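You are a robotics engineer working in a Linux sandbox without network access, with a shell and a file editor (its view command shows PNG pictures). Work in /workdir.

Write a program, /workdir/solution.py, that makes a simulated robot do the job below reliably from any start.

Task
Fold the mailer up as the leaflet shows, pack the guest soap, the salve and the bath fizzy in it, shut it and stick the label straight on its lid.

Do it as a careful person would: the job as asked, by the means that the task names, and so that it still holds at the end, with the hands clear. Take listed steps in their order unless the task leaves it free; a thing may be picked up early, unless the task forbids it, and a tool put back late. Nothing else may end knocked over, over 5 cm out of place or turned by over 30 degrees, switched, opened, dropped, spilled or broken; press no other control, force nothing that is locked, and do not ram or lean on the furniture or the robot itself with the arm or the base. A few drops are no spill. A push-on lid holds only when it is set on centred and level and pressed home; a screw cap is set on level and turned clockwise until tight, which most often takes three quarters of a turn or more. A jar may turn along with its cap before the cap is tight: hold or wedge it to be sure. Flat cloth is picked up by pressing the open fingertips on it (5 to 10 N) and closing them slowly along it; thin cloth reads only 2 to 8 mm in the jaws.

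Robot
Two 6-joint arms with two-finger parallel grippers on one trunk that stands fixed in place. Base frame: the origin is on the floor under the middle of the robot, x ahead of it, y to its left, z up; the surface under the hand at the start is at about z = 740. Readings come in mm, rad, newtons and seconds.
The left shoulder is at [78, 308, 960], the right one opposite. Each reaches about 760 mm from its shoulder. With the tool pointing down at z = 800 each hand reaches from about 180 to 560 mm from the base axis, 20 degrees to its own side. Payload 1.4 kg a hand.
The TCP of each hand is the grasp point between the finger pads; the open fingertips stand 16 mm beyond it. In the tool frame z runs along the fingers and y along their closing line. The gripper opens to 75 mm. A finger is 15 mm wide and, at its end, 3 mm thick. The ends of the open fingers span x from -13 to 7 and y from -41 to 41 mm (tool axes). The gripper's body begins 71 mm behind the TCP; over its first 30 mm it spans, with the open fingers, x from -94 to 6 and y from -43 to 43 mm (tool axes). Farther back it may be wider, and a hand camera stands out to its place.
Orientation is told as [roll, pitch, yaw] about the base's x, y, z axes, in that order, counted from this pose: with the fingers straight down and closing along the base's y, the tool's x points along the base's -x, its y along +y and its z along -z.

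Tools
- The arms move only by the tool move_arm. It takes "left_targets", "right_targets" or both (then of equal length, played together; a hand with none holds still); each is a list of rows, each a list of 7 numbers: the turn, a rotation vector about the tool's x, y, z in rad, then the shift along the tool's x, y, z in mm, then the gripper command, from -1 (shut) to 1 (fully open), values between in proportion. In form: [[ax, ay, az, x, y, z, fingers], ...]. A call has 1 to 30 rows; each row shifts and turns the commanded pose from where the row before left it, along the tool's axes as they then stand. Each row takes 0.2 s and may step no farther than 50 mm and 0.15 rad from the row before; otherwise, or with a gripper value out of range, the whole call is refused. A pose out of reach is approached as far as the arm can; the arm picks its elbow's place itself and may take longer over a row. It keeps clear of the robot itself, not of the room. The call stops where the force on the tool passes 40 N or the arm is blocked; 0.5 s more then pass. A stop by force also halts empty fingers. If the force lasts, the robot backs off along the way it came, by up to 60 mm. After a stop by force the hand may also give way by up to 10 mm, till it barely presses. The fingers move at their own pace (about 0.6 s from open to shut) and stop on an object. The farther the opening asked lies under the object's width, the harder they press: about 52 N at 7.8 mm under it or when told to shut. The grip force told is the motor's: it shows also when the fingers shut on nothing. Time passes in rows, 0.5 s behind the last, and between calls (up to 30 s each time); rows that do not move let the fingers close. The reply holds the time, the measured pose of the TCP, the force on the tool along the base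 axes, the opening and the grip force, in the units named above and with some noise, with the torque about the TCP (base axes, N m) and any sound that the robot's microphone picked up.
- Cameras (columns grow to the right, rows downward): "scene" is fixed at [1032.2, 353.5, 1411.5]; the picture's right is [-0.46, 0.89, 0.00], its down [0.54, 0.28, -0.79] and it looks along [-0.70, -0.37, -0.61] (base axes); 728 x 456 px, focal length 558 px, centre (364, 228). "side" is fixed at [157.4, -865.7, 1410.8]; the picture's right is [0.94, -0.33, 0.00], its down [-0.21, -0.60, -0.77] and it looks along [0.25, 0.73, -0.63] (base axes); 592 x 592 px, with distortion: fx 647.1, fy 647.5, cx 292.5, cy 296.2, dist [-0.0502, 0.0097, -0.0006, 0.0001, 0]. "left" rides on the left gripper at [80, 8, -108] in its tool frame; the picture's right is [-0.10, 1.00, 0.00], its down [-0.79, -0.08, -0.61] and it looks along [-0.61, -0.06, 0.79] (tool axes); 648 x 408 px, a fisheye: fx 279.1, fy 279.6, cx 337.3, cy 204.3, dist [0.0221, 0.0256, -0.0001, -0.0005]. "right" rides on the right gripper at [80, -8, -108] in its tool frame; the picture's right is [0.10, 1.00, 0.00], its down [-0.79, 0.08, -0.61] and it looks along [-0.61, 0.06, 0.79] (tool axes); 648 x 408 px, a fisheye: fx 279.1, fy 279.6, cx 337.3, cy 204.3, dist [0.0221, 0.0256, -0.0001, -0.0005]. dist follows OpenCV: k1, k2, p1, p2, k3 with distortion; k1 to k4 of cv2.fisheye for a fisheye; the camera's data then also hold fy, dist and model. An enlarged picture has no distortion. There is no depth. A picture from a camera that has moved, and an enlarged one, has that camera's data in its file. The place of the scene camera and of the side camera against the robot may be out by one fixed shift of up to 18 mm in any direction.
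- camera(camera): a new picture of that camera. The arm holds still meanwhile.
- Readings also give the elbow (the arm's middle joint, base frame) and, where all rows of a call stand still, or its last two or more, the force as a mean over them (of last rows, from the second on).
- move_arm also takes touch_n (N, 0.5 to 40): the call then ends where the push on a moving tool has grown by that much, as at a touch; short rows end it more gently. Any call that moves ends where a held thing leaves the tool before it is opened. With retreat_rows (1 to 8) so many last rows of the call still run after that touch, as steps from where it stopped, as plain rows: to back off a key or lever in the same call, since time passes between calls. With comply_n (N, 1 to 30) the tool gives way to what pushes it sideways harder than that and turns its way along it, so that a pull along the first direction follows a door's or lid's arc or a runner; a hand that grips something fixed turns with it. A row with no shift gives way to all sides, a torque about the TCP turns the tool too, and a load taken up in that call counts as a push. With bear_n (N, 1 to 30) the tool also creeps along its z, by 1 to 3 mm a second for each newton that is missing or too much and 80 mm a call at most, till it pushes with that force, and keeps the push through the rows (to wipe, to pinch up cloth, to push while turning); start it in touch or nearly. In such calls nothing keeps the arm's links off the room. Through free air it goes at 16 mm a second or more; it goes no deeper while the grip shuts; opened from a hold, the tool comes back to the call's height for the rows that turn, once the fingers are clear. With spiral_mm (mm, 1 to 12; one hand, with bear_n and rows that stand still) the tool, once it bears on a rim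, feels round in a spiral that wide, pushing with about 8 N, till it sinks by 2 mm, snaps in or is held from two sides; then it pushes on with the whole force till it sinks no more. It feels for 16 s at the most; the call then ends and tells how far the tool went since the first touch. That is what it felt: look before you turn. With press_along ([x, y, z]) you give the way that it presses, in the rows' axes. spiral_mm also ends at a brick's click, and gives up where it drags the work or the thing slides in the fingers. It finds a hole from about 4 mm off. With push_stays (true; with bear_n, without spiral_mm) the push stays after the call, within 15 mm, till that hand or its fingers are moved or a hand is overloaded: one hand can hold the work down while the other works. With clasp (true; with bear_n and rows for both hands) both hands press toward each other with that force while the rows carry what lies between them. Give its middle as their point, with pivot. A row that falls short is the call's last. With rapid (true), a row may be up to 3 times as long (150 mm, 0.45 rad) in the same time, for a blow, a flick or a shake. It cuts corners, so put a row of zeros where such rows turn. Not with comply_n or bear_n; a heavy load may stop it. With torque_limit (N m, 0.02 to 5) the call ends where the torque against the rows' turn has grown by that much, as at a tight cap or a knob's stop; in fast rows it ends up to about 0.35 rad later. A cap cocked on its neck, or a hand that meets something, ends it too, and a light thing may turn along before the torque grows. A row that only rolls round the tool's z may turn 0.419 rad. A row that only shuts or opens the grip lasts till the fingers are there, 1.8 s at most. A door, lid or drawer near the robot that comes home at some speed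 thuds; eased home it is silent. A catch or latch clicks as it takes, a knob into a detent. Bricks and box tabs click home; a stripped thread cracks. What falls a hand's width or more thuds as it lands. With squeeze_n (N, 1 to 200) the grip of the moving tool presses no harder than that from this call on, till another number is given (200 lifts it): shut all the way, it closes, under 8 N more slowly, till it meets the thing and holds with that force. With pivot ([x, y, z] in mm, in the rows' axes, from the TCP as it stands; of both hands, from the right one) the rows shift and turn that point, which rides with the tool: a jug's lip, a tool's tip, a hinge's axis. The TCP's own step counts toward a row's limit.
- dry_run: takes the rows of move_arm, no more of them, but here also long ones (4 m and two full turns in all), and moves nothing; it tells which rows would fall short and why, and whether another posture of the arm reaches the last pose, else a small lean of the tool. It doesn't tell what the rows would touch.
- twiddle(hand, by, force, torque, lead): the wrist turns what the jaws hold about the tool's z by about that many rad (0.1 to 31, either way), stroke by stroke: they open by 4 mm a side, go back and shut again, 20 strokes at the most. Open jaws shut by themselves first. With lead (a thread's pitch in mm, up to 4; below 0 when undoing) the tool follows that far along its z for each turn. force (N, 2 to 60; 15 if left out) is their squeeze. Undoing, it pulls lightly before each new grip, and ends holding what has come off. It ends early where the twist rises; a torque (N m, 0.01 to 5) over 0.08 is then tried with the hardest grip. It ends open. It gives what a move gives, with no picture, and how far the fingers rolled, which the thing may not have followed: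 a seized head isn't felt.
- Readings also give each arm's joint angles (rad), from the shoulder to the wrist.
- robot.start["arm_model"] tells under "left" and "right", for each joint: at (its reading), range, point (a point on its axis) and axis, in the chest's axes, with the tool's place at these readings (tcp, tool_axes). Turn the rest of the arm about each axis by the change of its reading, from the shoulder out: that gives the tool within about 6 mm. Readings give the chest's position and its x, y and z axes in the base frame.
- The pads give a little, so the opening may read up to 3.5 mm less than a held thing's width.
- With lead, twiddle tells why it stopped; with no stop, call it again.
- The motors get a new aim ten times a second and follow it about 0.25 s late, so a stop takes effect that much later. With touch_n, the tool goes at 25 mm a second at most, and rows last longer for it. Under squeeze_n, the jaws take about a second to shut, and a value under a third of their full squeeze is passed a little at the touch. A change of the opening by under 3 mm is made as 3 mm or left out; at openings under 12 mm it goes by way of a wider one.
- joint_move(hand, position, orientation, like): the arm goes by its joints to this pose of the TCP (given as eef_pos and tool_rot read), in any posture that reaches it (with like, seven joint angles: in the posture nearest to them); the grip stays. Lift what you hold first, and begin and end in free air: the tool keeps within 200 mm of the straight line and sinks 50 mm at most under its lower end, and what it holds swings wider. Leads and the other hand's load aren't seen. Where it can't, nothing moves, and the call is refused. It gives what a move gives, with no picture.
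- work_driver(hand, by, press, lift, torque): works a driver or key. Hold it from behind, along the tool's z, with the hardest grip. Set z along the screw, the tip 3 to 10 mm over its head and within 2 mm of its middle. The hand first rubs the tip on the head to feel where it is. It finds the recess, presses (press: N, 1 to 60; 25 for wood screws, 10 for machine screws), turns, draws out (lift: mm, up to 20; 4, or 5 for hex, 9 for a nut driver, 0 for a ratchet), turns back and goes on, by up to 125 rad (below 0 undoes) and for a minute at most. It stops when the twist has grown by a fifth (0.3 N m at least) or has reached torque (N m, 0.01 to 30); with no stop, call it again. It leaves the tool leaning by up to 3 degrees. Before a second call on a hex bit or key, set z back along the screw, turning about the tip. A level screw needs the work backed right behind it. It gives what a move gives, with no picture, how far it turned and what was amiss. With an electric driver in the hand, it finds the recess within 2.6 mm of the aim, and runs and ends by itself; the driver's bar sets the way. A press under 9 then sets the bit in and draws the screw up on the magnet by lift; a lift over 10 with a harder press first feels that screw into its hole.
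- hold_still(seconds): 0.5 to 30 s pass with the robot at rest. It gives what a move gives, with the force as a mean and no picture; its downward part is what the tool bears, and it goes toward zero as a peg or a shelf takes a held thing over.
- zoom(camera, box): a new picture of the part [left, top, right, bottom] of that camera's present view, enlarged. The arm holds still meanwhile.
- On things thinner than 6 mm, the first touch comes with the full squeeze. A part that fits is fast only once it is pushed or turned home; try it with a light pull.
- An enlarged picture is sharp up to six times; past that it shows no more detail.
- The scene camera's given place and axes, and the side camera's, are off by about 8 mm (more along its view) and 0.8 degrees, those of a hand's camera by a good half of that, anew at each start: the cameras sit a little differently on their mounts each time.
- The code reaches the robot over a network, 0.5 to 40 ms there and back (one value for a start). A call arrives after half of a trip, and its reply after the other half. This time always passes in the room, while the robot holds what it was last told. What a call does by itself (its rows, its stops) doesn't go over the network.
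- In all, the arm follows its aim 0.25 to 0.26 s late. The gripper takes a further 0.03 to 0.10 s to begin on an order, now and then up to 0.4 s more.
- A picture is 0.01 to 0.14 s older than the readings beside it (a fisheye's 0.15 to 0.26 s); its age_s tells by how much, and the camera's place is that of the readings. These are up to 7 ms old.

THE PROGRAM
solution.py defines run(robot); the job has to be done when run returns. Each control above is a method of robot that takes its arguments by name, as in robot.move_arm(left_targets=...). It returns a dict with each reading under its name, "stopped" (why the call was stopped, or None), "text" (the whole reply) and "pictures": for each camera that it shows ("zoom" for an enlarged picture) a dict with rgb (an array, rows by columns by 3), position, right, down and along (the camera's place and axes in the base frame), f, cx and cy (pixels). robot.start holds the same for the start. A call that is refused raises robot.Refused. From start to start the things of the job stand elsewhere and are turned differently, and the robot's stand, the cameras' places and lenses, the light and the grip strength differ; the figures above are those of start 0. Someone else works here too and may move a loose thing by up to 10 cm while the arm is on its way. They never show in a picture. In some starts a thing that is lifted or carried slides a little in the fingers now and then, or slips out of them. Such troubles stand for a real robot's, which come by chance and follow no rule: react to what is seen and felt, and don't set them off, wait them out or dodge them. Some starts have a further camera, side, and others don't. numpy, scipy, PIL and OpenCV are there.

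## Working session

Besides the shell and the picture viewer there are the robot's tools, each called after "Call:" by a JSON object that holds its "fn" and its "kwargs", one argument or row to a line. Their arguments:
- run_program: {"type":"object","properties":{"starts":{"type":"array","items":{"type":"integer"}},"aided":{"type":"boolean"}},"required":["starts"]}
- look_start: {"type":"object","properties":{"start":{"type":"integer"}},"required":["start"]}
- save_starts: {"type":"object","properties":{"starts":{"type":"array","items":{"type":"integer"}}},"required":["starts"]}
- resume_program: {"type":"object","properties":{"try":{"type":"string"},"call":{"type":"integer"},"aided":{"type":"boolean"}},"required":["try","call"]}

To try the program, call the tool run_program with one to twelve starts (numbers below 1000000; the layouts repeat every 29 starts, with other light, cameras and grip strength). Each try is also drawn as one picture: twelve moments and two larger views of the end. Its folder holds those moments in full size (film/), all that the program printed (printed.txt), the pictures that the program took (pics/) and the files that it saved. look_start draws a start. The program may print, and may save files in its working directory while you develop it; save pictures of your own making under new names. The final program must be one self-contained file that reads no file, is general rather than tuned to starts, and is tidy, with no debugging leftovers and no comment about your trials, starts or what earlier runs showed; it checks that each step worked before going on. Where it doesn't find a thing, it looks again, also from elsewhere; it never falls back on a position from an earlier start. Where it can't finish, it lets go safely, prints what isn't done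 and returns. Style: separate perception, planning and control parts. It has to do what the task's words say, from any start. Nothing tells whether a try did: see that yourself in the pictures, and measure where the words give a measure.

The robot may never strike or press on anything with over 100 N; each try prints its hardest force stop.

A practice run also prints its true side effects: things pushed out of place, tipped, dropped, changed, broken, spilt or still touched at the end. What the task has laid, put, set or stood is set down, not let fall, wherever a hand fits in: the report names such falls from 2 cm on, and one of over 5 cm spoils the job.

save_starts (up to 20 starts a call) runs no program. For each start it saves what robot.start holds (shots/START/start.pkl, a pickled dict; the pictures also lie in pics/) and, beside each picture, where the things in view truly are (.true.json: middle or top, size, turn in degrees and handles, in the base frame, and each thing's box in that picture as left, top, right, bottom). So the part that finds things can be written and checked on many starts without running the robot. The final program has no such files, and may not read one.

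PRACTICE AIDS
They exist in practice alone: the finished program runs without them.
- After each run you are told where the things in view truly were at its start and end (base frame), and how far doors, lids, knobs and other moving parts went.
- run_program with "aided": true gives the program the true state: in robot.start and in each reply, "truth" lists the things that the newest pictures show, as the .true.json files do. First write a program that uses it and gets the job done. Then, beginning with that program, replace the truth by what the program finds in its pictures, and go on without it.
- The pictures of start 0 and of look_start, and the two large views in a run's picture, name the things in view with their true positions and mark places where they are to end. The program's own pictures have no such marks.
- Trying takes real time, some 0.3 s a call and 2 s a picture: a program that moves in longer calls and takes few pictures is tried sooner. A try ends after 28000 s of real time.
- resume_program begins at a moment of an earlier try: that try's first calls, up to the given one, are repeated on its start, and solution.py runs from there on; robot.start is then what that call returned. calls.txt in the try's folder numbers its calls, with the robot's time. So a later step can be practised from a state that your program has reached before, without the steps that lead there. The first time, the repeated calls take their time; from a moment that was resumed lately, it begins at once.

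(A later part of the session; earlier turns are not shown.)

```bash
cd /workdir && cat src/30_view.py src/40_plan.py src/50_control.py src/60_job.py
```

```text
# ======================================================================================
# Perception
# ======================================================================================

class View:
    """A picture with its lens, and its camera's pose (x right, y down, z along the view)."""

    def __init__(self, picture):
        self.rgb = np.asarray(picture["rgb"], np.float32)
        self.size = np.array(self.rgb.shape[1::-1])
        self.focal = np.array([picture["f"], picture.get("fy") or picture["f"]])
        self.centre = np.array([picture["cx"], picture["cy"]]) - 0.5
        self.model = picture.get("model")
        self.dist = np.array(picture.get("dist", ()), float)
        u, _, vt = np.linalg.svd(np.array([picture[k] for k in ("right", "down", "along")]).T)
        self.pose = pose(picture["position"], u @ vt)

    def fisheye_gain(self, angle):
        return 1 + sum(k * angle ** (2 * n + 2) for n, k in enumerate(self.dist))

    def pixels(self, points):
        local = apply(inverse(self.pose), points)
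        if self.model == "fisheye":
            radius = np.linalg.norm(local[..., :2], axis=-1, keepdims=True) + 1e-9
            angle = np.arctan2(radius, local[..., 2:])
            flat = local[..., :2] / radius * angle * self.fisheye_gain(np.minimum(angle, 1.5))
        else:
            flat = local[..., :2] / np.maximum(local[..., 2:], 1.0)
            if self.dist.any():
                k1, k2, p1, p2, k3 = self.dist
                r2 = np.minimum((flat ** 2).sum(-1, keepdims=True), 1.5)
                flat = (flat * (1 + k1 * r2 + k2 * r2 ** 2 + k3 * r2 ** 3
                                + 2 * (flat @ (p2, p1))[..., None]) + r2 * (p2, p1))
        return self.centre + self.focal * flat

    def local_rays(self, pixels):
        flat = (np.asarray(pixels, float).reshape(-1, 2) - self.centre) / self.focal
        if self.model == "fisheye":
            radius = np.linalg.norm(flat, axis=1, keepdims=True) + 1e-9
            angle = radius
            for _ in range(12):
                angle = radius / self.fisheye_gain(angle)
            return np.c_[flat / radius * np.sin(angle), np.cos(angle)]
        if self.dist.any():
            flat = cv2.undistortPoints(flat[:, None], np.eye(3), self.dist)[:, 0]
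        return unit(np.c_[flat, np.ones(len(flat))])

    def on_level(self, pixels, z):
        """Where the rays through these pixels meet the level plane at height z."""
        rays = self.local_rays(pixels) @ self.pose[:3, :3].T
        return self.pose[:3, 3] + rays * ((z - self.pose[2, 3]) / np.minimum(rays[:, 2:], -0.02))

    def shows(self, pixels, border=3):
        inside = ((pixels >= border) & (pixels < self.size - border)).all(-1)
        if self.model == "fisheye":
            inside &= np.linalg.norm((pixels - self.centre) / self.focal, axis=-1) < 1.13
        return inside


def sample(image, pixels):
    """Interpolated values of an image at a two-dimensional array of pixels."""
    pixels = np.asarray(pixels, np.float32)
    return cv2.remap(image, pixels[..., 0], pixels[..., 1], cv2.INTER_LINEAR)


def is_teal(rgb):
    red, green, blue = np.moveaxis(rgb, -1, 0)
    return (green > 1.2 * red) & (blue > 1.12 * red) & (green - red > 9) & (blue > 0.8 * green)


def is_wood(rgb):
    red, green, blue = np.moveaxis(rgb, -1, 0)
    return (red > 1.25 * blue) & (red > 1.03 * green) & (green > 1.05 * blue) & (red > 45)


class Outline:
    """Signed distance from the edge of the flat blank, in the box frame."""

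    ORIGIN, SCALE = np.array([-330, -220]), 4

    def __init__(self):
        mask = np.zeros((620 * self.SCALE, 660 * self.SCALE), np.uint8)
        shapes = [(panel.outline, 1) for panel in PANELS.values()] + [(slot, 0) for slot in SLOTS]
        for shape, value in shapes:
            corners = np.round((shape - self.ORIGIN) * self.SCALE * 16).astype(np.int32)
            cv2.fillPoly(mask, [corners], value, shift=4)
        inside, outside = (cv2.distanceTransform(m, cv2.DIST_L2, 0) for m in (mask, 1 - mask))
        self.field = cv2.GaussianBlur(np.where(mask, 1 - inside, outside), (0, 0), 1) / self.SCALE

    def distance(self, points):
        cells = (points[..., :2] - self.ORIGIN) * self.SCALE
        return ndimage.map_coordinates(self.field, [cells[..., 1], cells[..., 0]], order=1,
                                       mode="nearest", output=float)


OUTLINE = Outline()


def table_grid(step, z=TABLE_Z):
    x, y = np.meshgrid(np.arange(0, 900, step), np.arange(-750, 750, step), indexing="ij")
    return np.stack([x, y, np.full(x.shape, z)], -1).astype(float)


def find_blank(views):
    """The flat blank's frame, roughly, and the share of it that was seen to be teal."""
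    step, half = 5, 60
    grid = table_grid(step)
    votes = np.zeros(grid.shape[:2], np.float32)
    for view in views:
        pixels = view.pixels(grid)
        colours = sample(cv2.GaussianBlur(view.rgb, (0, 0), 1), pixels)
        votes += view.shows(pixels) * (1.0 * is_teal(colours) - is_wood(colours))
    votes = np.pad(np.clip(votes, -1, 1), half)
    offsets = step * np.stack(np.mgrid[-half:half + 1, -half:half + 1], -1)
    best = (-np.inf, None)
    for yaw in range(-180, 180, 3):
        distance = OUTLINE.distance(offsets @ on_table(0, 0, yaw)[:2, :2])
        template = ((distance < 0) - 0.5 * ((distance > 0) & (distance < 20))).astype(np.float32)
        scores = cv2.matchTemplate(votes, template, cv2.TM_CCORR) / np.abs(template).sum()
        cell = np.unravel_index(scores.argmax(), scores.shape)
        if scores[cell] > best[0]:
            best = (scores[cell], on_table(*grid[cell][:2], yaw))
    return best[1], best[0]


def teal_borders(view):
    """Subpixel points where teal card ends against the wooden table."""
    image = cv2.GaussianBlur(view.rgb, (0, 0), 0.6)
    teal = is_teal(image).astype(np.uint8)
    contours = [c[:, 0] for c in cv2.findContours(teal, cv2.RETR_LIST, cv2.CHAIN_APPROX_NONE)[0]
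                if len(c) > 30]
    if not contours:
        return np.zeros((0, 2))
    points = np.vstack(contours)
    slope = np.stack(np.gradient(cv2.GaussianBlur(teal.astype(np.float32), (0, 0), 1.5))[::-1], -1)
    normals = -unit(slope[points[:, 1], points[:, 0]])
    steps = np.arange(-4, 9.01, 0.5)
    colours = sample(image, points[:, None] + steps[:, None] * normals[:, None])
    beyond = colours[:, -4:].mean(1)
    cool = colours[..., 1:].sum(-1) - colours[..., 0] * (beyond[:, 1:].sum(-1) / (beyond[:, 0] + 1e-3))[:, None]
    cool /= np.maximum(cool[:, :3].mean(1, keepdims=True), 1.0)
    rows, cross = np.arange(len(points)), np.argmax(cool < 0.5, 1)
    before, after = cool[rows, cross - 1], cool[rows, cross]
    shift = steps[cross - 1] + 0.5 * (before - 0.5) / np.maximum(before - after, 1e-6)
    return (points + shift[:, None] * normals)[is_wood(beyond) & (cross > 3) & (cross < 14)]


def locate_camera(view, blank):
    """The camera's pose in the frame of the flat blank, or None if the outline does not fit."""
    borders = teal_borders(view)
    if len(borders) < 200:
        return None
    rays, guess = view.local_rays(borders), inverse(blank) @ view.pose
    reach = np.linalg.norm(guess[:3, 3])

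    def moved(x):
        return pose(guess[:3, 3] + x[:3], rotation(x[3:] / reach) @ guess[:3, :3])

    def misfit(x, stiffness):
        camera = moved(x)
        directions = rays @ camera[:3, :3].T
        ranges = (CARD - camera[2, 3]) / np.minimum(directions[:, 2], -0.05)
        distances = OUTLINE.distance(camera[:3, 3] + directions * ranges[:, None])
        return np.r_[distances * np.median(ranges) / ranges, stiffness * x]

    x = np.zeros(6)
    for tolerance, stiffness in ((10, 1), (3, 0.3), (1, 0.03), (0.4, 0.003)):
        x = least_squares(misfit, x, loss="cauchy", f_scale=tolerance, args=(stiffness,),
                          max_nfev=30).x
    fitting = np.abs(misfit(x, 0)[:-6]) < 1.2
    return moved(x) if fitting.sum() > 200 and fitting.mean() > 0.55 else None


# ======================================================================================
# Planning
# ======================================================================================

def grip(position, heading=-90.0, lean=(0.0, 0.0)):
    """A fingertip pose.

    With the fingers straight down, `heading` is the direction (degrees from X) in which the
    camera stands out; the hand is then leant over its tips by `lean` degrees towards X and Y.
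    """
    upright = np.array([[cosd(heading), sind(heading), 0], [sind(heading), -cosd(heading), 0],
                        [0, 0, -1]]).T
    return pose(position, rotation(np.radians([-lean[1], lean[0], 0])) @ upright)


def rest_pose(hand):
    return grip((290, -SIDE[hand] * 310, TABLE_Z + 220), 180)


def swing(hand, start, end):
    """Poses on a straight line whose turn follows the joints, so that none runs into its end."""
    first, last = joint_angles(hand, start), joint_angles(hand, end)
    count = max(1, int(np.ceil(np.abs(last - first).max() / 0.37)))
    return [pose(blend(start, end, share)[:3, 3],
                 as_right(hand, arm_chain(first + share * (last - first))[0])[:3, :3])
            for share in np.arange(1, count) / count] + [end]


def survey_poses(hand, blank):
    """Varied poses from which a hand's camera sees most of the flat blank."""
    side = SIDE[hand]
    x, y, _ = apply(blank, (0, 30, 0))
    frame = on_table(np.clip(x, 320, 420), y, -90)
    wishes = [(0, 30, 150, 0, (0, 0)), (60, 20, 105, 0, (40, 0)), (90, -10, 105, 60, (35, -10)),
              (0, -10, 115, 110, (10, 10)), (-40, 10, 105, 50, (-15, 0)), (0, 40, 110, 10, (0, -25)),
              (90, 30, 105, -50, (15, -10)), (60, 0, 110, -30, (20, 20)), (-30, 10, 105, 20, (30, 10))]
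    poses = []
    for aside, ahead, up, turn, lean in wishes:
        for back in range(0, 200, 20):
            wish = frame @ grip((side * (aside + back), ahead - 0.6 * back, up), -90 + side * turn,
                                (side * lean[0], lean[1]))
            if joint_margin(hand, wish) > 0.2:
                poses.append(wish)
                break
    return poses


# ======================================================================================
# Control
# ======================================================================================

def read_tip(reply, hand):
    """A hand's fingertip pose as its motors tell it."""
    roll, pitch, yaw = reply[f"{hand}_tool_rot"]
    axes = (rotation((0, 0, yaw)) @ rotation((0, pitch, 0)) @ rotation((roll, 0, 0))
            @ np.diag([-1.0, 1.0, -1.0]))
    return pose(reply[f"{hand}_eef_pos"], axes) @ pose(TIP_FROM_TCP)


class Rig:
    """Moves the hands to true poses and takes pictures whose cameras stand at true poses."""

    ROW_SECONDS, ROW_TURN, ROWS_PER_CALL = 0.2, 0.13, 30

    def __init__(self, robot):
        self.robot = robot
        self.readings = {k: v for k, v in robot.start.items() if k != "pictures"}
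        self.lenses = {name: View(picture) for name, picture in robot.start["pictures"].items()}
        self.fixed = {name: np.eye(4) for name in self.lenses if name not in HANDS}
        self.command = {hand: self.read(hand) for hand in HANDS}
        self.opening = {hand: FULL_GAP for hand in HANDS}
        self.models = {hand: ArmModel(hand, inverse(self.read(hand)) @ self.lenses[hand].pose)
                       for hand in HANDS}

    def read(self, hand):
        return read_tip(self.readings, hand)

    def tip(self, hand):
        return self.models[hand].true_pose(self.read(hand))

    def aim(self, hand):
        return self.models[hand].true_pose(self.command[hand])

    def gap(self, hand):
        return self.readings[f"{hand}_finger_gap"]

    def force(self, hand):
        return np.array(self.readings[f"{hand}_contact_force"])

    def note(self, reply):
        self.readings.update({k: v for k, v in reply.items() if k != "pictures"})
        return reply["stopped"]

    def camera_pose(self, camera):
        if camera in HANDS:
            return self.models[camera].camera_on(self.tip(camera))
        return self.fixed[camera] @ self.lenses[camera].pose

    def look(self, camera, points=None):
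        """A new picture; with points, an enlarged one that just holds them."""
        lens = self.lenses[camera]
        told = self.read(camera) @ self.models[camera].mount if camera in HANDS else lens.pose
        true = self.camera_pose(camera)
        if points is None:
            view = View(self.robot.camera(camera=camera)["pictures"][camera])
        else:
            pixels = lens.pixels(apply(lens.pose @ inverse(true), points))
            low = np.clip(pixels.min(0), 0, lens.size - 24)
            high = np.clip(pixels.max(0), low + 24, lens.size)
            box = [int(v) for v in (*low, *high)]
            view = View(self.robot.zoom(camera=camera, box=box)["pictures"]["zoom"])
        view.pose = true @ inverse(told) @ view.pose
        return view

    def wait(self, seconds=0.5):
        self.note(self.robot.hold_still(seconds=seconds))

    def move(self, paths, speed=150.0, **options):
        """Play a list of (true pose, opening) for one hand or both; returns why it stopped."""
        aims = {hand: [] for hand in paths}
        last = {hand: (self.aim(hand), self.opening[hand]) for hand in paths}
        for index in range(max(map(len, paths.values()))):
            goal = {hand: path[min(index, len(path) - 1)] for hand, path in paths.items()}
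            spans = np.array([separation(last[hand][0], goal[hand][0]) for hand in paths])
            count = max(1, int(np.ceil((spans / (speed * self.ROW_SECONDS, self.ROW_TURN)).max())))
            for hand in paths:
                (start, was), (end, opening) = last[hand], goal[hand]
                aims[hand] += [(self.models[hand].read_pose(blend(start, end, share)),
                                was + share * (opening - was))
                               for share in np.arange(1, count + 1) / count]
            last = goal
        for first in range(0, len(next(iter(aims.values()))), self.ROWS_PER_CALL):
            stopped = self.play({hand: rows[first:first + self.ROWS_PER_CALL]
                                 for hand, rows in aims.items()}, **options)
            if stopped:
                return stopped
        return None

    def play(self, aims, **options):
        """One call of move_arm through these (read pose, opening) rows."""
        trails, targets = {}, {}
        for hand, rows in aims.items():
            trails[hand] = [self.command[hand]] + [aim for aim, _ in rows]
            tcps = [tip @ pose(-TIP_FROM_TCP) for tip in trails[hand]]
            steps = [inverse(a) @ b for a, b in zip(tcps, tcps[1:])]
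            targets[f"{hand}_targets"] = [
                [*rotation_vector(step[:3, :3]).tolist(), *step[:3, 3].tolist(),
                 float(np.clip(2 * opening / FULL_GAP - 1, -1, 1))]
                for step, (_, opening) in zip(steps, rows)]
        stopped = self.note(self.robot.move_arm(**targets, **options))
        for hand, rows in aims.items():
            self.command[hand], self.opening[hand] = rows[-1]
            if stopped:
                self.command[hand], row = nearest_on(trails[hand], self.read(hand))
                self.opening[hand] = rows[row][1]
                if "now the measured one" in stopped:
                    self.command[hand] = self.read(hand)
        return stopped


def nearest_on(trail, reached):
    """The pose on a trail of poses that lies nearest to the reached one, and its row."""
    shares = np.linspace(0, 1, 21)
    candidates = [(blend(a, b, share), row)
                  for row, (a, b) in enumerate(zip(trail, trail[1:])) for share in shares]
    return min(candidates, key=lambda c: np.hypot(*np.multiply(separation(c[0], reached), (1, 100))))


# ======================================================================================
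# The job
# ======================================================================================

class Job:
    def __init__(self, robot):
        self.rig = Rig(robot)
        self.box = None
        self.angles = {}

    def travel(self, goals, opening=0.0):
        rig = self.rig
        paths = {hand: [(p, opening) for p in swing(hand, rig.aim(hand), goal)]
                 for hand, goal in goals.items()}
        return rig.move(paths, 200)

    def survey(self):
        rig = self.rig
        self.travel({hand: rest_pose(hand) for hand in HANDS})
        blank, score = find_blank([rig.look(camera) for camera in rig.lenses])
        sightings = []
        for hand in HANDS:
            for goal in survey_poses(hand, blank):
                self.travel({hand: goal})
                rig.wait()
                seen = locate_camera(rig.look(hand), blank)
                if seen is not None:
                    sightings.append((hand, rig.read(hand), seen))
            self.travel({hand: rest_pose(hand)})
        self.box, error = calibrate(rig.models, sightings, blank)
        self.sightings = sightings
        print("survey", round(score, 2), len(sightings), round(error, 2), place_of(self.box).round(1))
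        corners = apply(self.box, [(x, y, 0) for x in (-230, 230) for y in (-130, 280)])
        for camera in rig.fixed:
            view = rig.look(camera, corners)
            seen = locate_camera(view, self.box)
            if seen is not None:
                rig.fixed[camera] = self.box @ seen @ inverse(view.pose)
```

```bash
cd /workdir && cat sim.py exp/dev.py build.py last.sh; nproc; free -g
```

```text
"""Local stand-in for the robot, for designing motions."""
import mujoco, numpy as np, cv2, pickle
import lib
from lib import *
def v3(v): return ' '.join(f'{x/1000:.5f}' for x in np.ravel(v))
def quat(R): q=np.zeros(4); mujoco.mju_mat2Quat(q,np.ascontiguousarray(R).ravel()); return ' '.join(map(str,q))
def boxg(name,lo,hi,ex=''): lo,hi=np.array(lo,float),np.array(hi,float); return f'<geom name="{name}" type="box" pos="{v3((lo+hi)/2)}" size="{v3(abs(hi-lo)/2)}" {ex}/>'
def cap(name,a,b,r,t='capsule'): return f'<geom name="{name}" type="{t}" fromto="{v3([a,b])}" size="{r/1000}"/>'
class Refused(Exception): pass
class Sim:
    Refused=Refused
    def __init__(s,box=(370,-60,-90),k=0.8e-3,keep=0.59,mu=(1.0,0.8,0.5),feeder=None,tray=None,err=0,seed=0,angles=None,stick=1,goods=None,leaf=None):
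        rng=np.random.default_rng(seed); A=[]; W=[]; ACT=[]; EQ=[]; s.keep=keep
        s.off={h:rng.normal(size=3)*err*np.array([1,1,.4]) for h in HANDS}
        fr=np.radians([.2,.25,.2,.35,.25,.4])*JOINT_STIFFNESS*stick
        for h in HANDS:
            m=SIDE[h]; n=h[0].upper()
            links=[SHOULDER*(1,m,1)+s.off[h],(20,0,0),(0,0,264),(-60,0,245),(0,0,74.3),(0,0,0)]
            ax=[(0,0,m),(0,1,0),(0,1,0),(0,1,0),(m,0,0),(0,0,m)]
            G=['',cap(n+'upper',(0,0,30),(0,0,264),36),cap(n+'fore',(-60,0,30),(-60,0,215),30)+cap(n+'j4',(-60,-38,245),(-60,38,245),31,'cylinder'),cap(n+'j5',(-30,0,74.3),(-85,0,74.3),30,'cylinder'),cap(n+'wrist',(0,0,-28),(0,0,30),28.5,'cylinder'),
               cap(n+'cyl',(0,0,32),(0,0,80),28.5,'cylinder')+boxg(n+'body',(-50,-43,80),(50,43,100))+boxg(n+'cam',(116,-14-8*m,36),(144,14-8*m,66),'group="3"')+cap(n+'camarm',(25,-8*m,50),(116,-8*m,45),6).replace('/>',' group="3"/>')]
            b=''
            for j in range(6):
                b+=f'<body name="{n}{j}" pos="{v3(links[j])}" gravcomp="1" childclass="r{n}"><inertial pos="0 0 {[0,.13,.12,.04,0,.07][j]}" mass="{[.3,1.4,1,.45,.4,.5][j]}" diaginertia=".002 .002 .001"/><joint name="{n}{j}" axis="{" ".join(map(str,ax[j]))}" damping="{JOINT_STIFFNESS[j]*.06}" armature="{.03 if j<3 else .005}" frictionloss="{fr[j]}" solreffriction=".004 1" solimpfriction=".999 .9999 .001"/>{G[j]}'
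                ACT.append(f'<position joint="{n}{j}" kp="{JOINT_STIFFNESS[j]}"/>')
            for f in (-1,1):
                b+=f'<body pos="{v3(TIP_FROM_WRIST)}" gravcomp="1"><inertial pos="0 0 -.05" mass=".08" diaginertia="1e-4 1e-4 1e-4"/><joint name="{n}f{f}" type="slide" axis="0 {f} 0" range="0 .0375" limited="true" damping="500" armature="2"/>'
                lev=[(0,-6,6,2.5),(29,-27,8,7.5),(57,-50,9.5,19),(70,-89,10,24),(82,-89,11,24)]
                for i,(a,c) in enumerate(zip(lev,lev[1:])):
                    A.append(f'<mesh name="{n}m{f}{i}" vertex="{v3([(x,f*y,-u) for u,x0,x1,t in(a,c) for x in(x0,x1) for y in(0,t if x==x1 or u<40 else t*.7)])}"/>')
                    b+=f'<geom name="{n}fin{i}{"+" if f>0 else "-"}" type="mesh" mesh="{n}m{f}{i}"/>'
                b+='</body>'; ACT.append(f'<position joint="{n}f{f}" kp="13300" forcerange="-52 52" forcelimited="true"/>')
            EQ.append(f'<joint joint1="{n}f1" joint2="{n}f-1" solref=".004 1"/>'); W.append(b+'</body>'*6)
        s.k={}
        def body(name):
            p=PANELS[name]; o=p.outline.copy(); j=''
            hs=[(c,1) for c in PANELS.values() if c.parent==name]+([(p,-1)] if p.parent else [])
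            for c,sg in hs:
                out=np.cross([0,0,1],c.axis)[:2]; on=abs((p.outline-c.hinge[:2])@out)<.01
                if 'top' not in name: o[on]-=sg*out*(1.5 if sg<0 or name=='bottom' else 0)
                if sg<0: s.k[name]=k*np.ptp(p.outline[on]@c.axis[:2])
            A.append(f'<mesh name="{name}" vertex="{v3([(*q,z) for q in o for z in(0,3)])}"/>')
            if p.parent: j=f'<joint name="{name}" pos="{v3(p.hinge)}" axis="{v3(p.axis*1000)}" stiffness="{s.k[name]}" damping="{s.k[name]*.03}" armature="3e-5" frictionloss=".003" range="-.09 2.44" limited="true" solreflimit=".004 1" solimplimit=".99 .999 .001" solreffriction=".004 1" solimpfriction=".999 .9999 .001"/>'
            head=f'<body name="{name}">{j}' if p.parent else f'<body name="bottom" pos="{v3([*box[:2],740])}" euler="0 0 {np.radians(box[2])}"><joint type="free" armature="0"/>'
            return head+f'<geom name="{name}" type="mesh" mesh="{name}" density="170" friction="{mu[2]}" rgba=".16 .45 .46 1"/>'+''.join(body(n) for n,c in PANELS.items() if c.parent==name)+'</body>'
        W.append(body('bottom'))
        W.append(f'<geom name="table" type="plane" size="2 2 1" pos="0 0 .74" friction="{mu[1]}" rgba=".75 .6 .38 1"/>'+boxg('beam',(-100,-440,790),(160,440,855),'rgba=".2 .2 .22 1"'))
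        feeder=feeder or (box[0]+130,box[1]-340,-90); leaf=leaf or box[0]+300
        W.append(f'<body pos="{v3([*feeder[:2],740])}" euler="0 0 {np.radians(feeder[2])}">'+boxg('feeder',(-60,-59,0),(60,59,75),'rgba=".25 .25 .3 1"')+boxg('label',(-30,-83,74.5),(30,7,75.5),'rgba="1 1 1 1"')+'</body>')
        W.append(f'<body pos="{v3([leaf,box[1],740])}" euler="0 .4 0">'+boxg('leaflet',(0,-220,0),(3,220,300),'rgba=".9 .9 .9 1"')+'</body>')
        for i,g in enumerate(goods or []):
            W.append(f'<body name="good{i}" pos="{v3(g[:3])}" euler="0 0 {np.radians(g[3])}"><freejoint/><geom name="good{i}" friction=".5" rgba=".9 .6 .6 1" '+('type="box" size=".035 .024 .012" mass=".08"' if i==0 else 'type="cylinder" size=".024 .011" mass=".04"')+'/></body>')
        cl=''.join(f'<default class="r{n}"><geom contype="{a}" conaffinity="{b}" friction="{mu[0]}" rgba="{c} 1"/></default>' for n,a,b,c in(('L',2,5,'.36 .3 .36'),('R',4,3,'.3 .3 .32')))
        s.m=mujoco.MjModel.from_xml_string(f'<mujoco><compiler angle="radian"/><option timestep=".002" integrator="implicitfast" cone="elliptic" impratio="10"><flag multiccd="enable"/></option><default><geom solref=".004 1" solimp=".99 .999 .001" contype="1" conaffinity="7"/>{cl}</default><asset>{"".join(A)}</asset><worldbody>{"".join(W)}</worldbody><equality>{"".join(EQ)}</equality><actuator>{"".join(ACT)}</actuator></mujoco>')
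        s.d=mujoco.MjData(s.m); s.names=[n for n in PANELS if n!='bottom']; s.jid=np.array([s.m.joint(n).id for n in s.names]); s.adr=s.m.jnt_qposadr[s.jid]
        s.peak=np.zeros(len(s.names)); s.slow=s.peak.copy(); s.latched=set(); s.hits={}; s.cmd={}; s.g={}; s.notes=[]
        for n,a in (angles or {}).items(): i=s.names.index(n); s.d.qpos[s.adr[i]]=np.radians(a); s.peak[i]=a/keep; s.slow[i]=.12*a/keep
        for i,h in enumerate(HANDS):
            s.cmd[h]=rest_pose(h); s.g[h]=0; s.d.qpos[8*i:8*i+6]=s.d.ctrl[8*i:8*i+6]=s.ik(h,s.cmd[h])
        s.plastic(0); mujoco.mj_forward(s.m,s.d)
        st=pickle.load(open('/workdir/shots/0/start.pkl','rb')); s.pic={c:st['pictures'][c] for c in('left','right','side')}
        s.mount={h:inverse(read_tip(st,h))@View(s.pic[h]).pose for h in HANDS}
        s.start=s.reply(); s.start['pictures']={c:s.picture(c,False) for c in s.pic}; s.film=[]
    def ik(s,h,p):
        q=joint_angles(h,p); m=joint_margin(h,p)
        if m<0.02: s.hits[f'LIMIT {h} {np.argmin(np.r_[np.minimum(q-JOINT_LOW,JOINT_HIGH-q),q[2]-.39])+1}']=max(s.hits.get('LIMIT',0),round(-np.degrees(m),1))
        return np.clip(q,JOINT_LOW,JOINT_HIGH)-[0,0,0,0,np.pi/2,0]
    def angles(s): return dict(zip(s.names,np.degrees(s.d.qpos[s.adr])))
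    def frame(s,n='bottom'): b=s.d.body(n); return pose(b.xpos*1000,b.xmat.reshape(3,3))
    def plastic(s,dt):
        a=np.degrees(s.d.qpos[s.adr]); s.peak=np.maximum(s.peak,a); s.slow+=np.maximum(.12*a*(a>15)-s.slow,0)*dt/3
        s.m.qpos_spring[s.adr]=np.radians(np.clip((s.peak-10)*.9,0,(s.keep-.12)*s.peak)+s.slow)
        for h in HANDS:
            i=[s.names.index(f'{h} {n}') for n in('outer','top','inner')]
            if abs(a[i[1:]].sum()-180)<4 and abs(a[i[0]]-90)<10: s.latched.add(h)
            if h in s.latched: s.m.qpos_spring[s.adr[i]]=np.pi/2; s.m.jnt_stiffness[s.jid[i]]=3; s.m.dof_damping[s.m.jnt_dofadr[s.jid[i]]]=.03
    def step(s,c1,n):
        c0=s.d.ctrl.copy(); f=np.zeros(6)
        for k in range(n):
            s.d.ctrl[:]=c0+(c1-c0)*(k+1)/n; mujoco.mj_step(s.m,s.d,10); s.plastic(.02)
            if k%5==4:
                for i,(a,b) in enumerate(s.d.contact.geom):
                    if s.m.geom_contype[a]>1 or s.m.geom_contype[b]>1:
                        mujoco.mj_contactForce(s.m,s.d,i,f); key='/'.join(sorted(s.m.geom(g).name.rstrip('+-') for g in(a,b))); s.hits[key]=max(s.hits.get(key,0),round(f[0],1))
    def reply(s):
        r={'stopped':None,'text':'','pictures':{},'clock':s.d.time}
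        for i,h in enumerate(HANDS):
            q=s.d.qpos[8*i:8*i+6]+[0,0,0,0,np.pi/2,0]; t,P,D=arm_chain(q); tcp=as_right(h,t)@pose(-TIP_FROM_TCP); R=tcp[:3,:3]@np.diag([-1,1,-1.])
            r[h+'_eef_pos']=tcp[:3,3]; r[h+'_tool_rot']=[np.arctan2(R[2,1],R[2,2]),-np.arcsin(R[2,0]),np.arctan2(R[1,0],R[0,0])]
            r[h+'_finger_gap']=round(s.d.qpos[8*i+6:8*i+8].sum()*1000,1); r[h+'_grip_force']=abs(s.d.actuator_force[8*i+6])
            w=-np.linalg.lstsq(np.c_[np.cross(D,t[:3,3]-P)/1000,D],s.d.actuator_force[8*i:8*i+6],rcond=None)[0]
            r[h+'_contact_force']=w[:3]*(1,SIDE[h],1); r[h+'_ft_torque']=w[3:]
            if np.linalg.norm(w[:3])>38: s.hits['FORCE '+h]=round(np.linalg.norm(w[:3]))
        return r
    def move_arm(s,left_targets=None,right_targets=None,squeeze_n=None,**o):
        T={'left':left_targets,'right':right_targets}; c=s.d.ctrl.copy()
        for k in range(len(left_targets or right_targets)):
            for i,h in enumerate(HANDS):
                if T[h]:
                    r=np.array(T[h][k]); assert np.linalg.norm(r[:3])<.15 and np.linalg.norm(r[3:6])<50,r
                    s.cmd[h]=s.cmd[h]@pose(-TIP_FROM_TCP)@pose(r[3:6],rotation(r[:3]))@pose(TIP_FROM_TCP)
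                    c[8*i:8*i+6]=s.ik(h,s.cmd[h]); c[8*i+6:8*i+8]=(r[6]+1)*.01875-.004*(r[6]<=-1)
                    if squeeze_n: s.m.actuator_forcerange[8*i+6:8*i+8]=-min(squeeze_n,52),52
            s.step(c,10)
        s.step(c,15); return s.reply()
    def hold_still(s,seconds):
        s.step(s.d.ctrl.copy(),int(min(seconds,1)*50))
        for _ in range(int(max(seconds-1,0)*10)): s.plastic(.1)
        s.d.time+=max(seconds-1,0); return s.reply()
    def cast(s,P,rays,shape,own=False):
        n=len(rays); gid=np.zeros(n,np.int32); dist=np.zeros(n); nor=np.zeros(3*n); vec=np.ascontiguousarray(rays@P[:3,:3].T)
        mujoco.mj_multiRay(s.m,s.d,P[:3,3]/1000,vec.ravel(),np.array([1,1,1,not own,0,0],np.uint8),1,-1,gid,dist,nor,n,5.)
        nor=nor.reshape(-1,3); sh=.72+.3*(nor@unit([-.45,.3,.8]))
        return (np.where(gid[:,None]<0,.5,s.m.geom_rgba[gid,:3]*sh[:,None]).clip(0,1)*255).reshape(*shape,3).astype(np.uint8),gid.reshape(shape)
    def picture(s,c,draw=True):
        p=dict(s.pic[c]); v=View(p); P=T=v.pose
        if c in HANDS: P=read_tip(s.reply(),c)@s.mount[c]; T=pose(s.off[c])@P
        p.update(position=P[:3,3],right=P[:3,0],down=P[:3,1],along=P[:3,2])
        if draw: p['rgb']=s.cast(T,v.local_rays(np.stack(np.meshgrid(*map(np.arange,v.size)),-1)),v.size[::-1],c in HANDS)[0]
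        return p
    def camera(s,camera): return {'pictures':{camera:s.picture(camera)},'text':'','stopped':None}
    def snap(s,tag,views=((-60,35),),at=(20,0,60),span=230,px=300):
        ims=[]; B=on_table(*place_of(s.frame()))
        for az,el in views:
            z=-np.array([cosd(az)*cosd(el),sind(az)*cosd(el),sind(el)]); x=unit(np.cross(z,[0,0,1])); P=B@pose(np.array(at)-800*z,np.array([x,np.cross(z,x),z]).T)
            u,w=np.meshgrid(np.linspace(-1,1,px),np.linspace(-.8,.8,int(px*.8)))
            im,g=s.cast(P,unit(np.c_[u.ravel()*span,w.ravel()*span,np.full(u.size,800)]),u.shape); b=s.m.geom_bodyid[g]
            im[1:,1:][(b[1:,1:]!=b[:-1,1:])|(b[1:,1:]!=b[1:,:-1])]=0; ims.append(im[:,:,::-1])
        im=np.ascontiguousarray(np.hstack(ims)); cv2.putText(im,tag,(4,14),0,.5,(255,255,255),1); s.film.append(im)
    def save(s,cols=3):
        f=s.film+[s.film[0]*0]*(-len(s.film)%cols); cv2.imwrite('/workdir/tmp/m.png',np.vstack([np.hstack(f[i:i+cols]) for i in range(0,len(f),cols)]))
    def report(s,tag,tips=False):
        ab=lambda n:''.join(w[0] for w in n.split()) if ' ' in n else n
        hits={k:v for k,v in s.hits.items() if v>0.2 and(tips or 'fin0' not in k) or k[:3] in('LIM','FOR')}; s.hits={}
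        return f"{tag} t{s.d.time:.0f} {place_of(s.frame()).round(1).tolist()} "+' '.join(f'{ab(k)}={v:.0f}' for k,v in s.angles().items() if abs(v)>2.5)+' | '+', '.join(f'{k} {v:g}' for k,v in hits.items())
import pickle, base64, zlib
np.set_printoptions(suppress=True, linewidth=170, precision=1)
SHORT={'front wall':'front','back wall':'back','lid':'lid'}
def tname(n):
    n=n.replace('mailer ','')
    return SHORT.get(n,n.replace('wall top','top').replace(' wall','').replace('lid wing','flap').replace('lid ','').replace('tuck flap','tuck'))
def abbr(n): return ''.join(w[0] for w in n.split()) if ' ' in n else n
class Counter:
    def __init__(s,robot,n=0): s._r=robot; s.n=n; s.start=robot.start; s.Refused=robot.Refused; s.truth=robot.start.get('truth',[]); s.log=open('log.txt','w')
    def __getattr__(s,k):
        f=getattr(s._r,k)
        def g(**kw):
            r=f(**kw); s.n+=1
            if 'truth' in r: s.truth=r['truth']
            extra=[l for l in r['text'].split('\n') if not l.startswith(('left_','right_','clock','chest','left joints','right joints','taken','stops so far','hardest press')) and 'times;' not in l]
            if extra and k!='dry_run': say('   [%d]'%s.n,' | '.join(extra)[:220])
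            return r
        return g
LOG=[]
def say(*a):
    LOG.append(' '.join(str(x) for x in a)); open('log.txt','w').write('\n'.join(LOG)+'\n')
print=say
def tangles(job): return {tname(t['name']):t['now'] for t in job.rig.robot.truth if 'now' in t}
def tbox(job):
    for t in job.rig.robot.truth:
        if t['name']=='mailer': return np.array([*t['centre'],t['yaw'],t['tilt']])
def status(job,tag,hands=HANDS):
    r=job.rig
    say(tag,*[f"{h[0].upper()}{apply(inverse(job.box),r.tip(h)[:3,3])} F{(r.force(h)@job.box[:3,:3]).round(0)} g{r.gap(h)}" for h in hands],'|',' '.join(f'{abbr(k)}={v:.0f}' for k,v in tangles(job).items() if abs(v)>0.5),'| box',tbox(job))
NP=[0]
def peek(job,tag,at=(0,0,30),rad=150,cams=None):
    ims=[]
    for c in cams or job.rig.fixed:
        v=job.rig.look(c,None if c in HANDS else apply(job.box,np.array(at)+rad*np.r_[np.eye(3),-np.eye(3)]*[1,1,.6]))
        ims.append(cv2.resize(v.rgb,(int(v.size[0]*400/v.size[1]),400),interpolation=cv2.INTER_AREA))
    NP[0]+=1; cv2.imwrite(f'p{NP[0]:02d}_{tag}.png',np.hstack(ims)[:,:,::-1].astype(np.uint8))
def checkpoint(job,name):
    job.rig.wait(); r=job.rig
    lens={k:{**v.__dict__,'rgb':None} for k,v in r.lenses.items()}
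    st=dict(n=r.robot.n,rig={k:v for k,v in r.__dict__.items() if k not in('robot','lenses','models')},lens=lens,models={h:m.__dict__ for h,m in r.models.items()},job={k:v for k,v in job.__dict__.items() if k!='rig'})
    pickle.dump(st,open(f'ck_{name}.pkl','wb')); say('CHECKPOINT',name,'call',r.robot.n)
def make(cls,d): o=cls.__new__(cls); o.__dict__.update(d); return o
def begin(robot):
    if not STATE: return Job(Counter(robot))
    st=pickle.loads(zlib.decompress(base64.b64decode(STATE)))
    rig=make(Rig,st['rig']); rig.robot=Counter(robot,st['n']); rig.lenses={k:make(View,v) for k,v in st['lens'].items()}; rig.models={k:make(ArmModel,v) for k,v in st['models'].items()}
    job=make(Job,st['job']); job.rig=rig; return job
def fing(p,gap,toward):
    """pose such that the inner face of the finger on the `toward` side is at p's position"""
    s=np.sign(p[:3,1]@np.array(toward,float)); return p@pose((0,-s*gap/2,0))
def mv(job,speed=60,L=None,R=None,**kw):
    paths={}
    for h,pp in(('left',L),('right',R)):
        if pp is None: continue
        if not isinstance(pp,list): pp=[pp]
        g=job.rig.opening[h]; out=[]
        for p in pp:
            if isinstance(p,tuple): p,g=p
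            m=joint_margin(h,job.box@p)
            if m<0.03: say('  !! margin',h,round(m,2),joint_angles(h,job.box@p).round(2).tolist())
            out.append((job.box@p,g))
        paths[h]=out
    return job.rig.move(paths,speed,**kw)
def tr(job,L=None,R=None,g=0):
    return job.travel({h:job.box@p for h,p in(('left',L),('right',R)) if p is not None},g)
def refind(job):
    ps=[]
    for h in HANDS:
        v=job.rig.look(h); s=locate_camera(v,job.box)
        if s is not None: b=v.pose@inverse(s); ps.append(place_of(b)); say(' refind',h,place_of(b),round(b[2,3],1))
    job.box=on_table(*np.mean(ps,0))
REC=[]
_play=Rig.play
def play(self,aims,**o):
    r=_play(self,aims,**o)
    for h in aims: REC.append((h,self.command[h],self.read(h),self.force(h),np.array(self.readings[h+'_ft_torque']),r))
    pickle.dump(REC,open('rec.pkl','wb')); return r
Rig.play=play

def push(job,h,p,F): return inverse(job.box)@pushing(h,job.box@p,job.box[:3,:3]@np.array(F,float))
def anchor(job,h):
    r=job.rig; r.wait(); d=r.read(h)[:3,3]-r.command[h][:3,3]; z=r.command[h][:3,2]; r.command[h]=r.command[h].copy(); r.command[h][:3,3]+=z*(d@z); return round(float(d@z),1)
def tsee(job,name,cam='side'):
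    c=apply(job.box,[*PANELS[name].outline.mean(0),10]); job.rig.look(cam,c+60*np.r_[np.eye(3),-np.eye(3)]); return tangles(job).get(name)
def edge_lift(job,h,name,pt,out,angs,force,lean,G,heading,side=0,speed=30,log=True):
    out=np.array([*out,0.]); lat=np.cross([0,0,1],out)
    def F(a,f,ex=0,z=0.5):
        fr=panel_frames(a)[name]; p=apply(fr,[*pt,0.5])+ex*out+[0,0,z-0.5]
        return push(job,h,fing(grip(p,heading,(out*lean+lat*side)[:2]),G,out),-f*fr[:3,:3]@out)
    k='R' if h=='right' else 'L'
    tr(job,**{k:F({},0,5,50)},g=G); mv(job,80,**{k:F({},0,5,7)}); mv(job,25,**{k:F({},0,5,-0.7)})
    mv(job,25,**{k:[F({},2,0,-0.7),F({},force,0,0)]}); status(job,name+' push',[h])
    for a in angs:
        mv(job,speed,**{k:[F(b,force) for b in a]})
        if log: status(job,str(a[-1].values())[12:-1],[h])
    mv(job,100,**{k:[F(angs[-1][-1],0),F(angs[-1][-1],0,20,8)]}); status(job,'free',[h]); job.rig.wait(5); status(job,'wait',[])
    mv(job,100,**{k:F(angs[-1][-1],0,20,70)})
def dry(job,h,poses):
    r=job.rig; t=[p@pose(-TIP_FROM_TCP) for p in [r.command[h]]+poses]
    rows=[[*rotation_vector(s[:3,:3]).tolist(),*s[:3,3].tolist(),-1.] for s in(inverse(a)@b for a,b in zip(t,t[1:]))]
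    return r.robot.dry_run(**{h+'_targets':rows})
def close(job,tag,cam,at,rad=15):
    v=job.rig.look(cam,apply(job.box,np.array(at)+rad*np.r_[np.eye(3),-np.eye(3)])); NP[0]+=1; cv2.imwrite(f'p{NP[0]:02d}_{tag}.png',v.rgb[:,:,::-1].astype(np.uint8))
import sys, glob, base64, zlib, pickle
# build.py [experiment.py [checkpoint.pkl]]
src=''.join(open(f).read() for f in sorted(glob.glob('/workdir/src/*.py')))
open('/workdir/lib.py','w').write(src)
if len(sys.argv)>1:
    st=''
    if len(sys.argv)>2:
        raw=open(sys.argv[2],'rb').read(); st=base64.b64encode(zlib.compress(raw)).decode(); print('resume at call',pickle.loads(raw)['n'])
    src+=f'\nSTATE="{st}"\n'+open('/workdir/exp/dev.py').read()+open(sys.argv[1]).read()
else: src=src.rstrip()+'\n'
compile(src,'solution.py','exec'); open('/workdir/solution.py','w').write(src)
#!/bin/bash
# last.sh [cols] [width]: print log of the newest run, montage of its peeks in tmp/m.png
cd /workdir; D=$(ls -d runs/* | tail -1); echo $D $(date +%H:%M); cat $D/log.txt | cut -c1-230; tail -5 $D/printed.txt | cut -c1-200
ls $D/p[0-9]*.png >/dev/null 2>&1 && python3 mont.py tmp/m.png ${1:-2} ${2:-800} $D/p[0-9]*.png
2
               total        used        free      shared  buff/cache   available
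Mem:               3           0           3           0           0           3
Swap:              0           0           0
```

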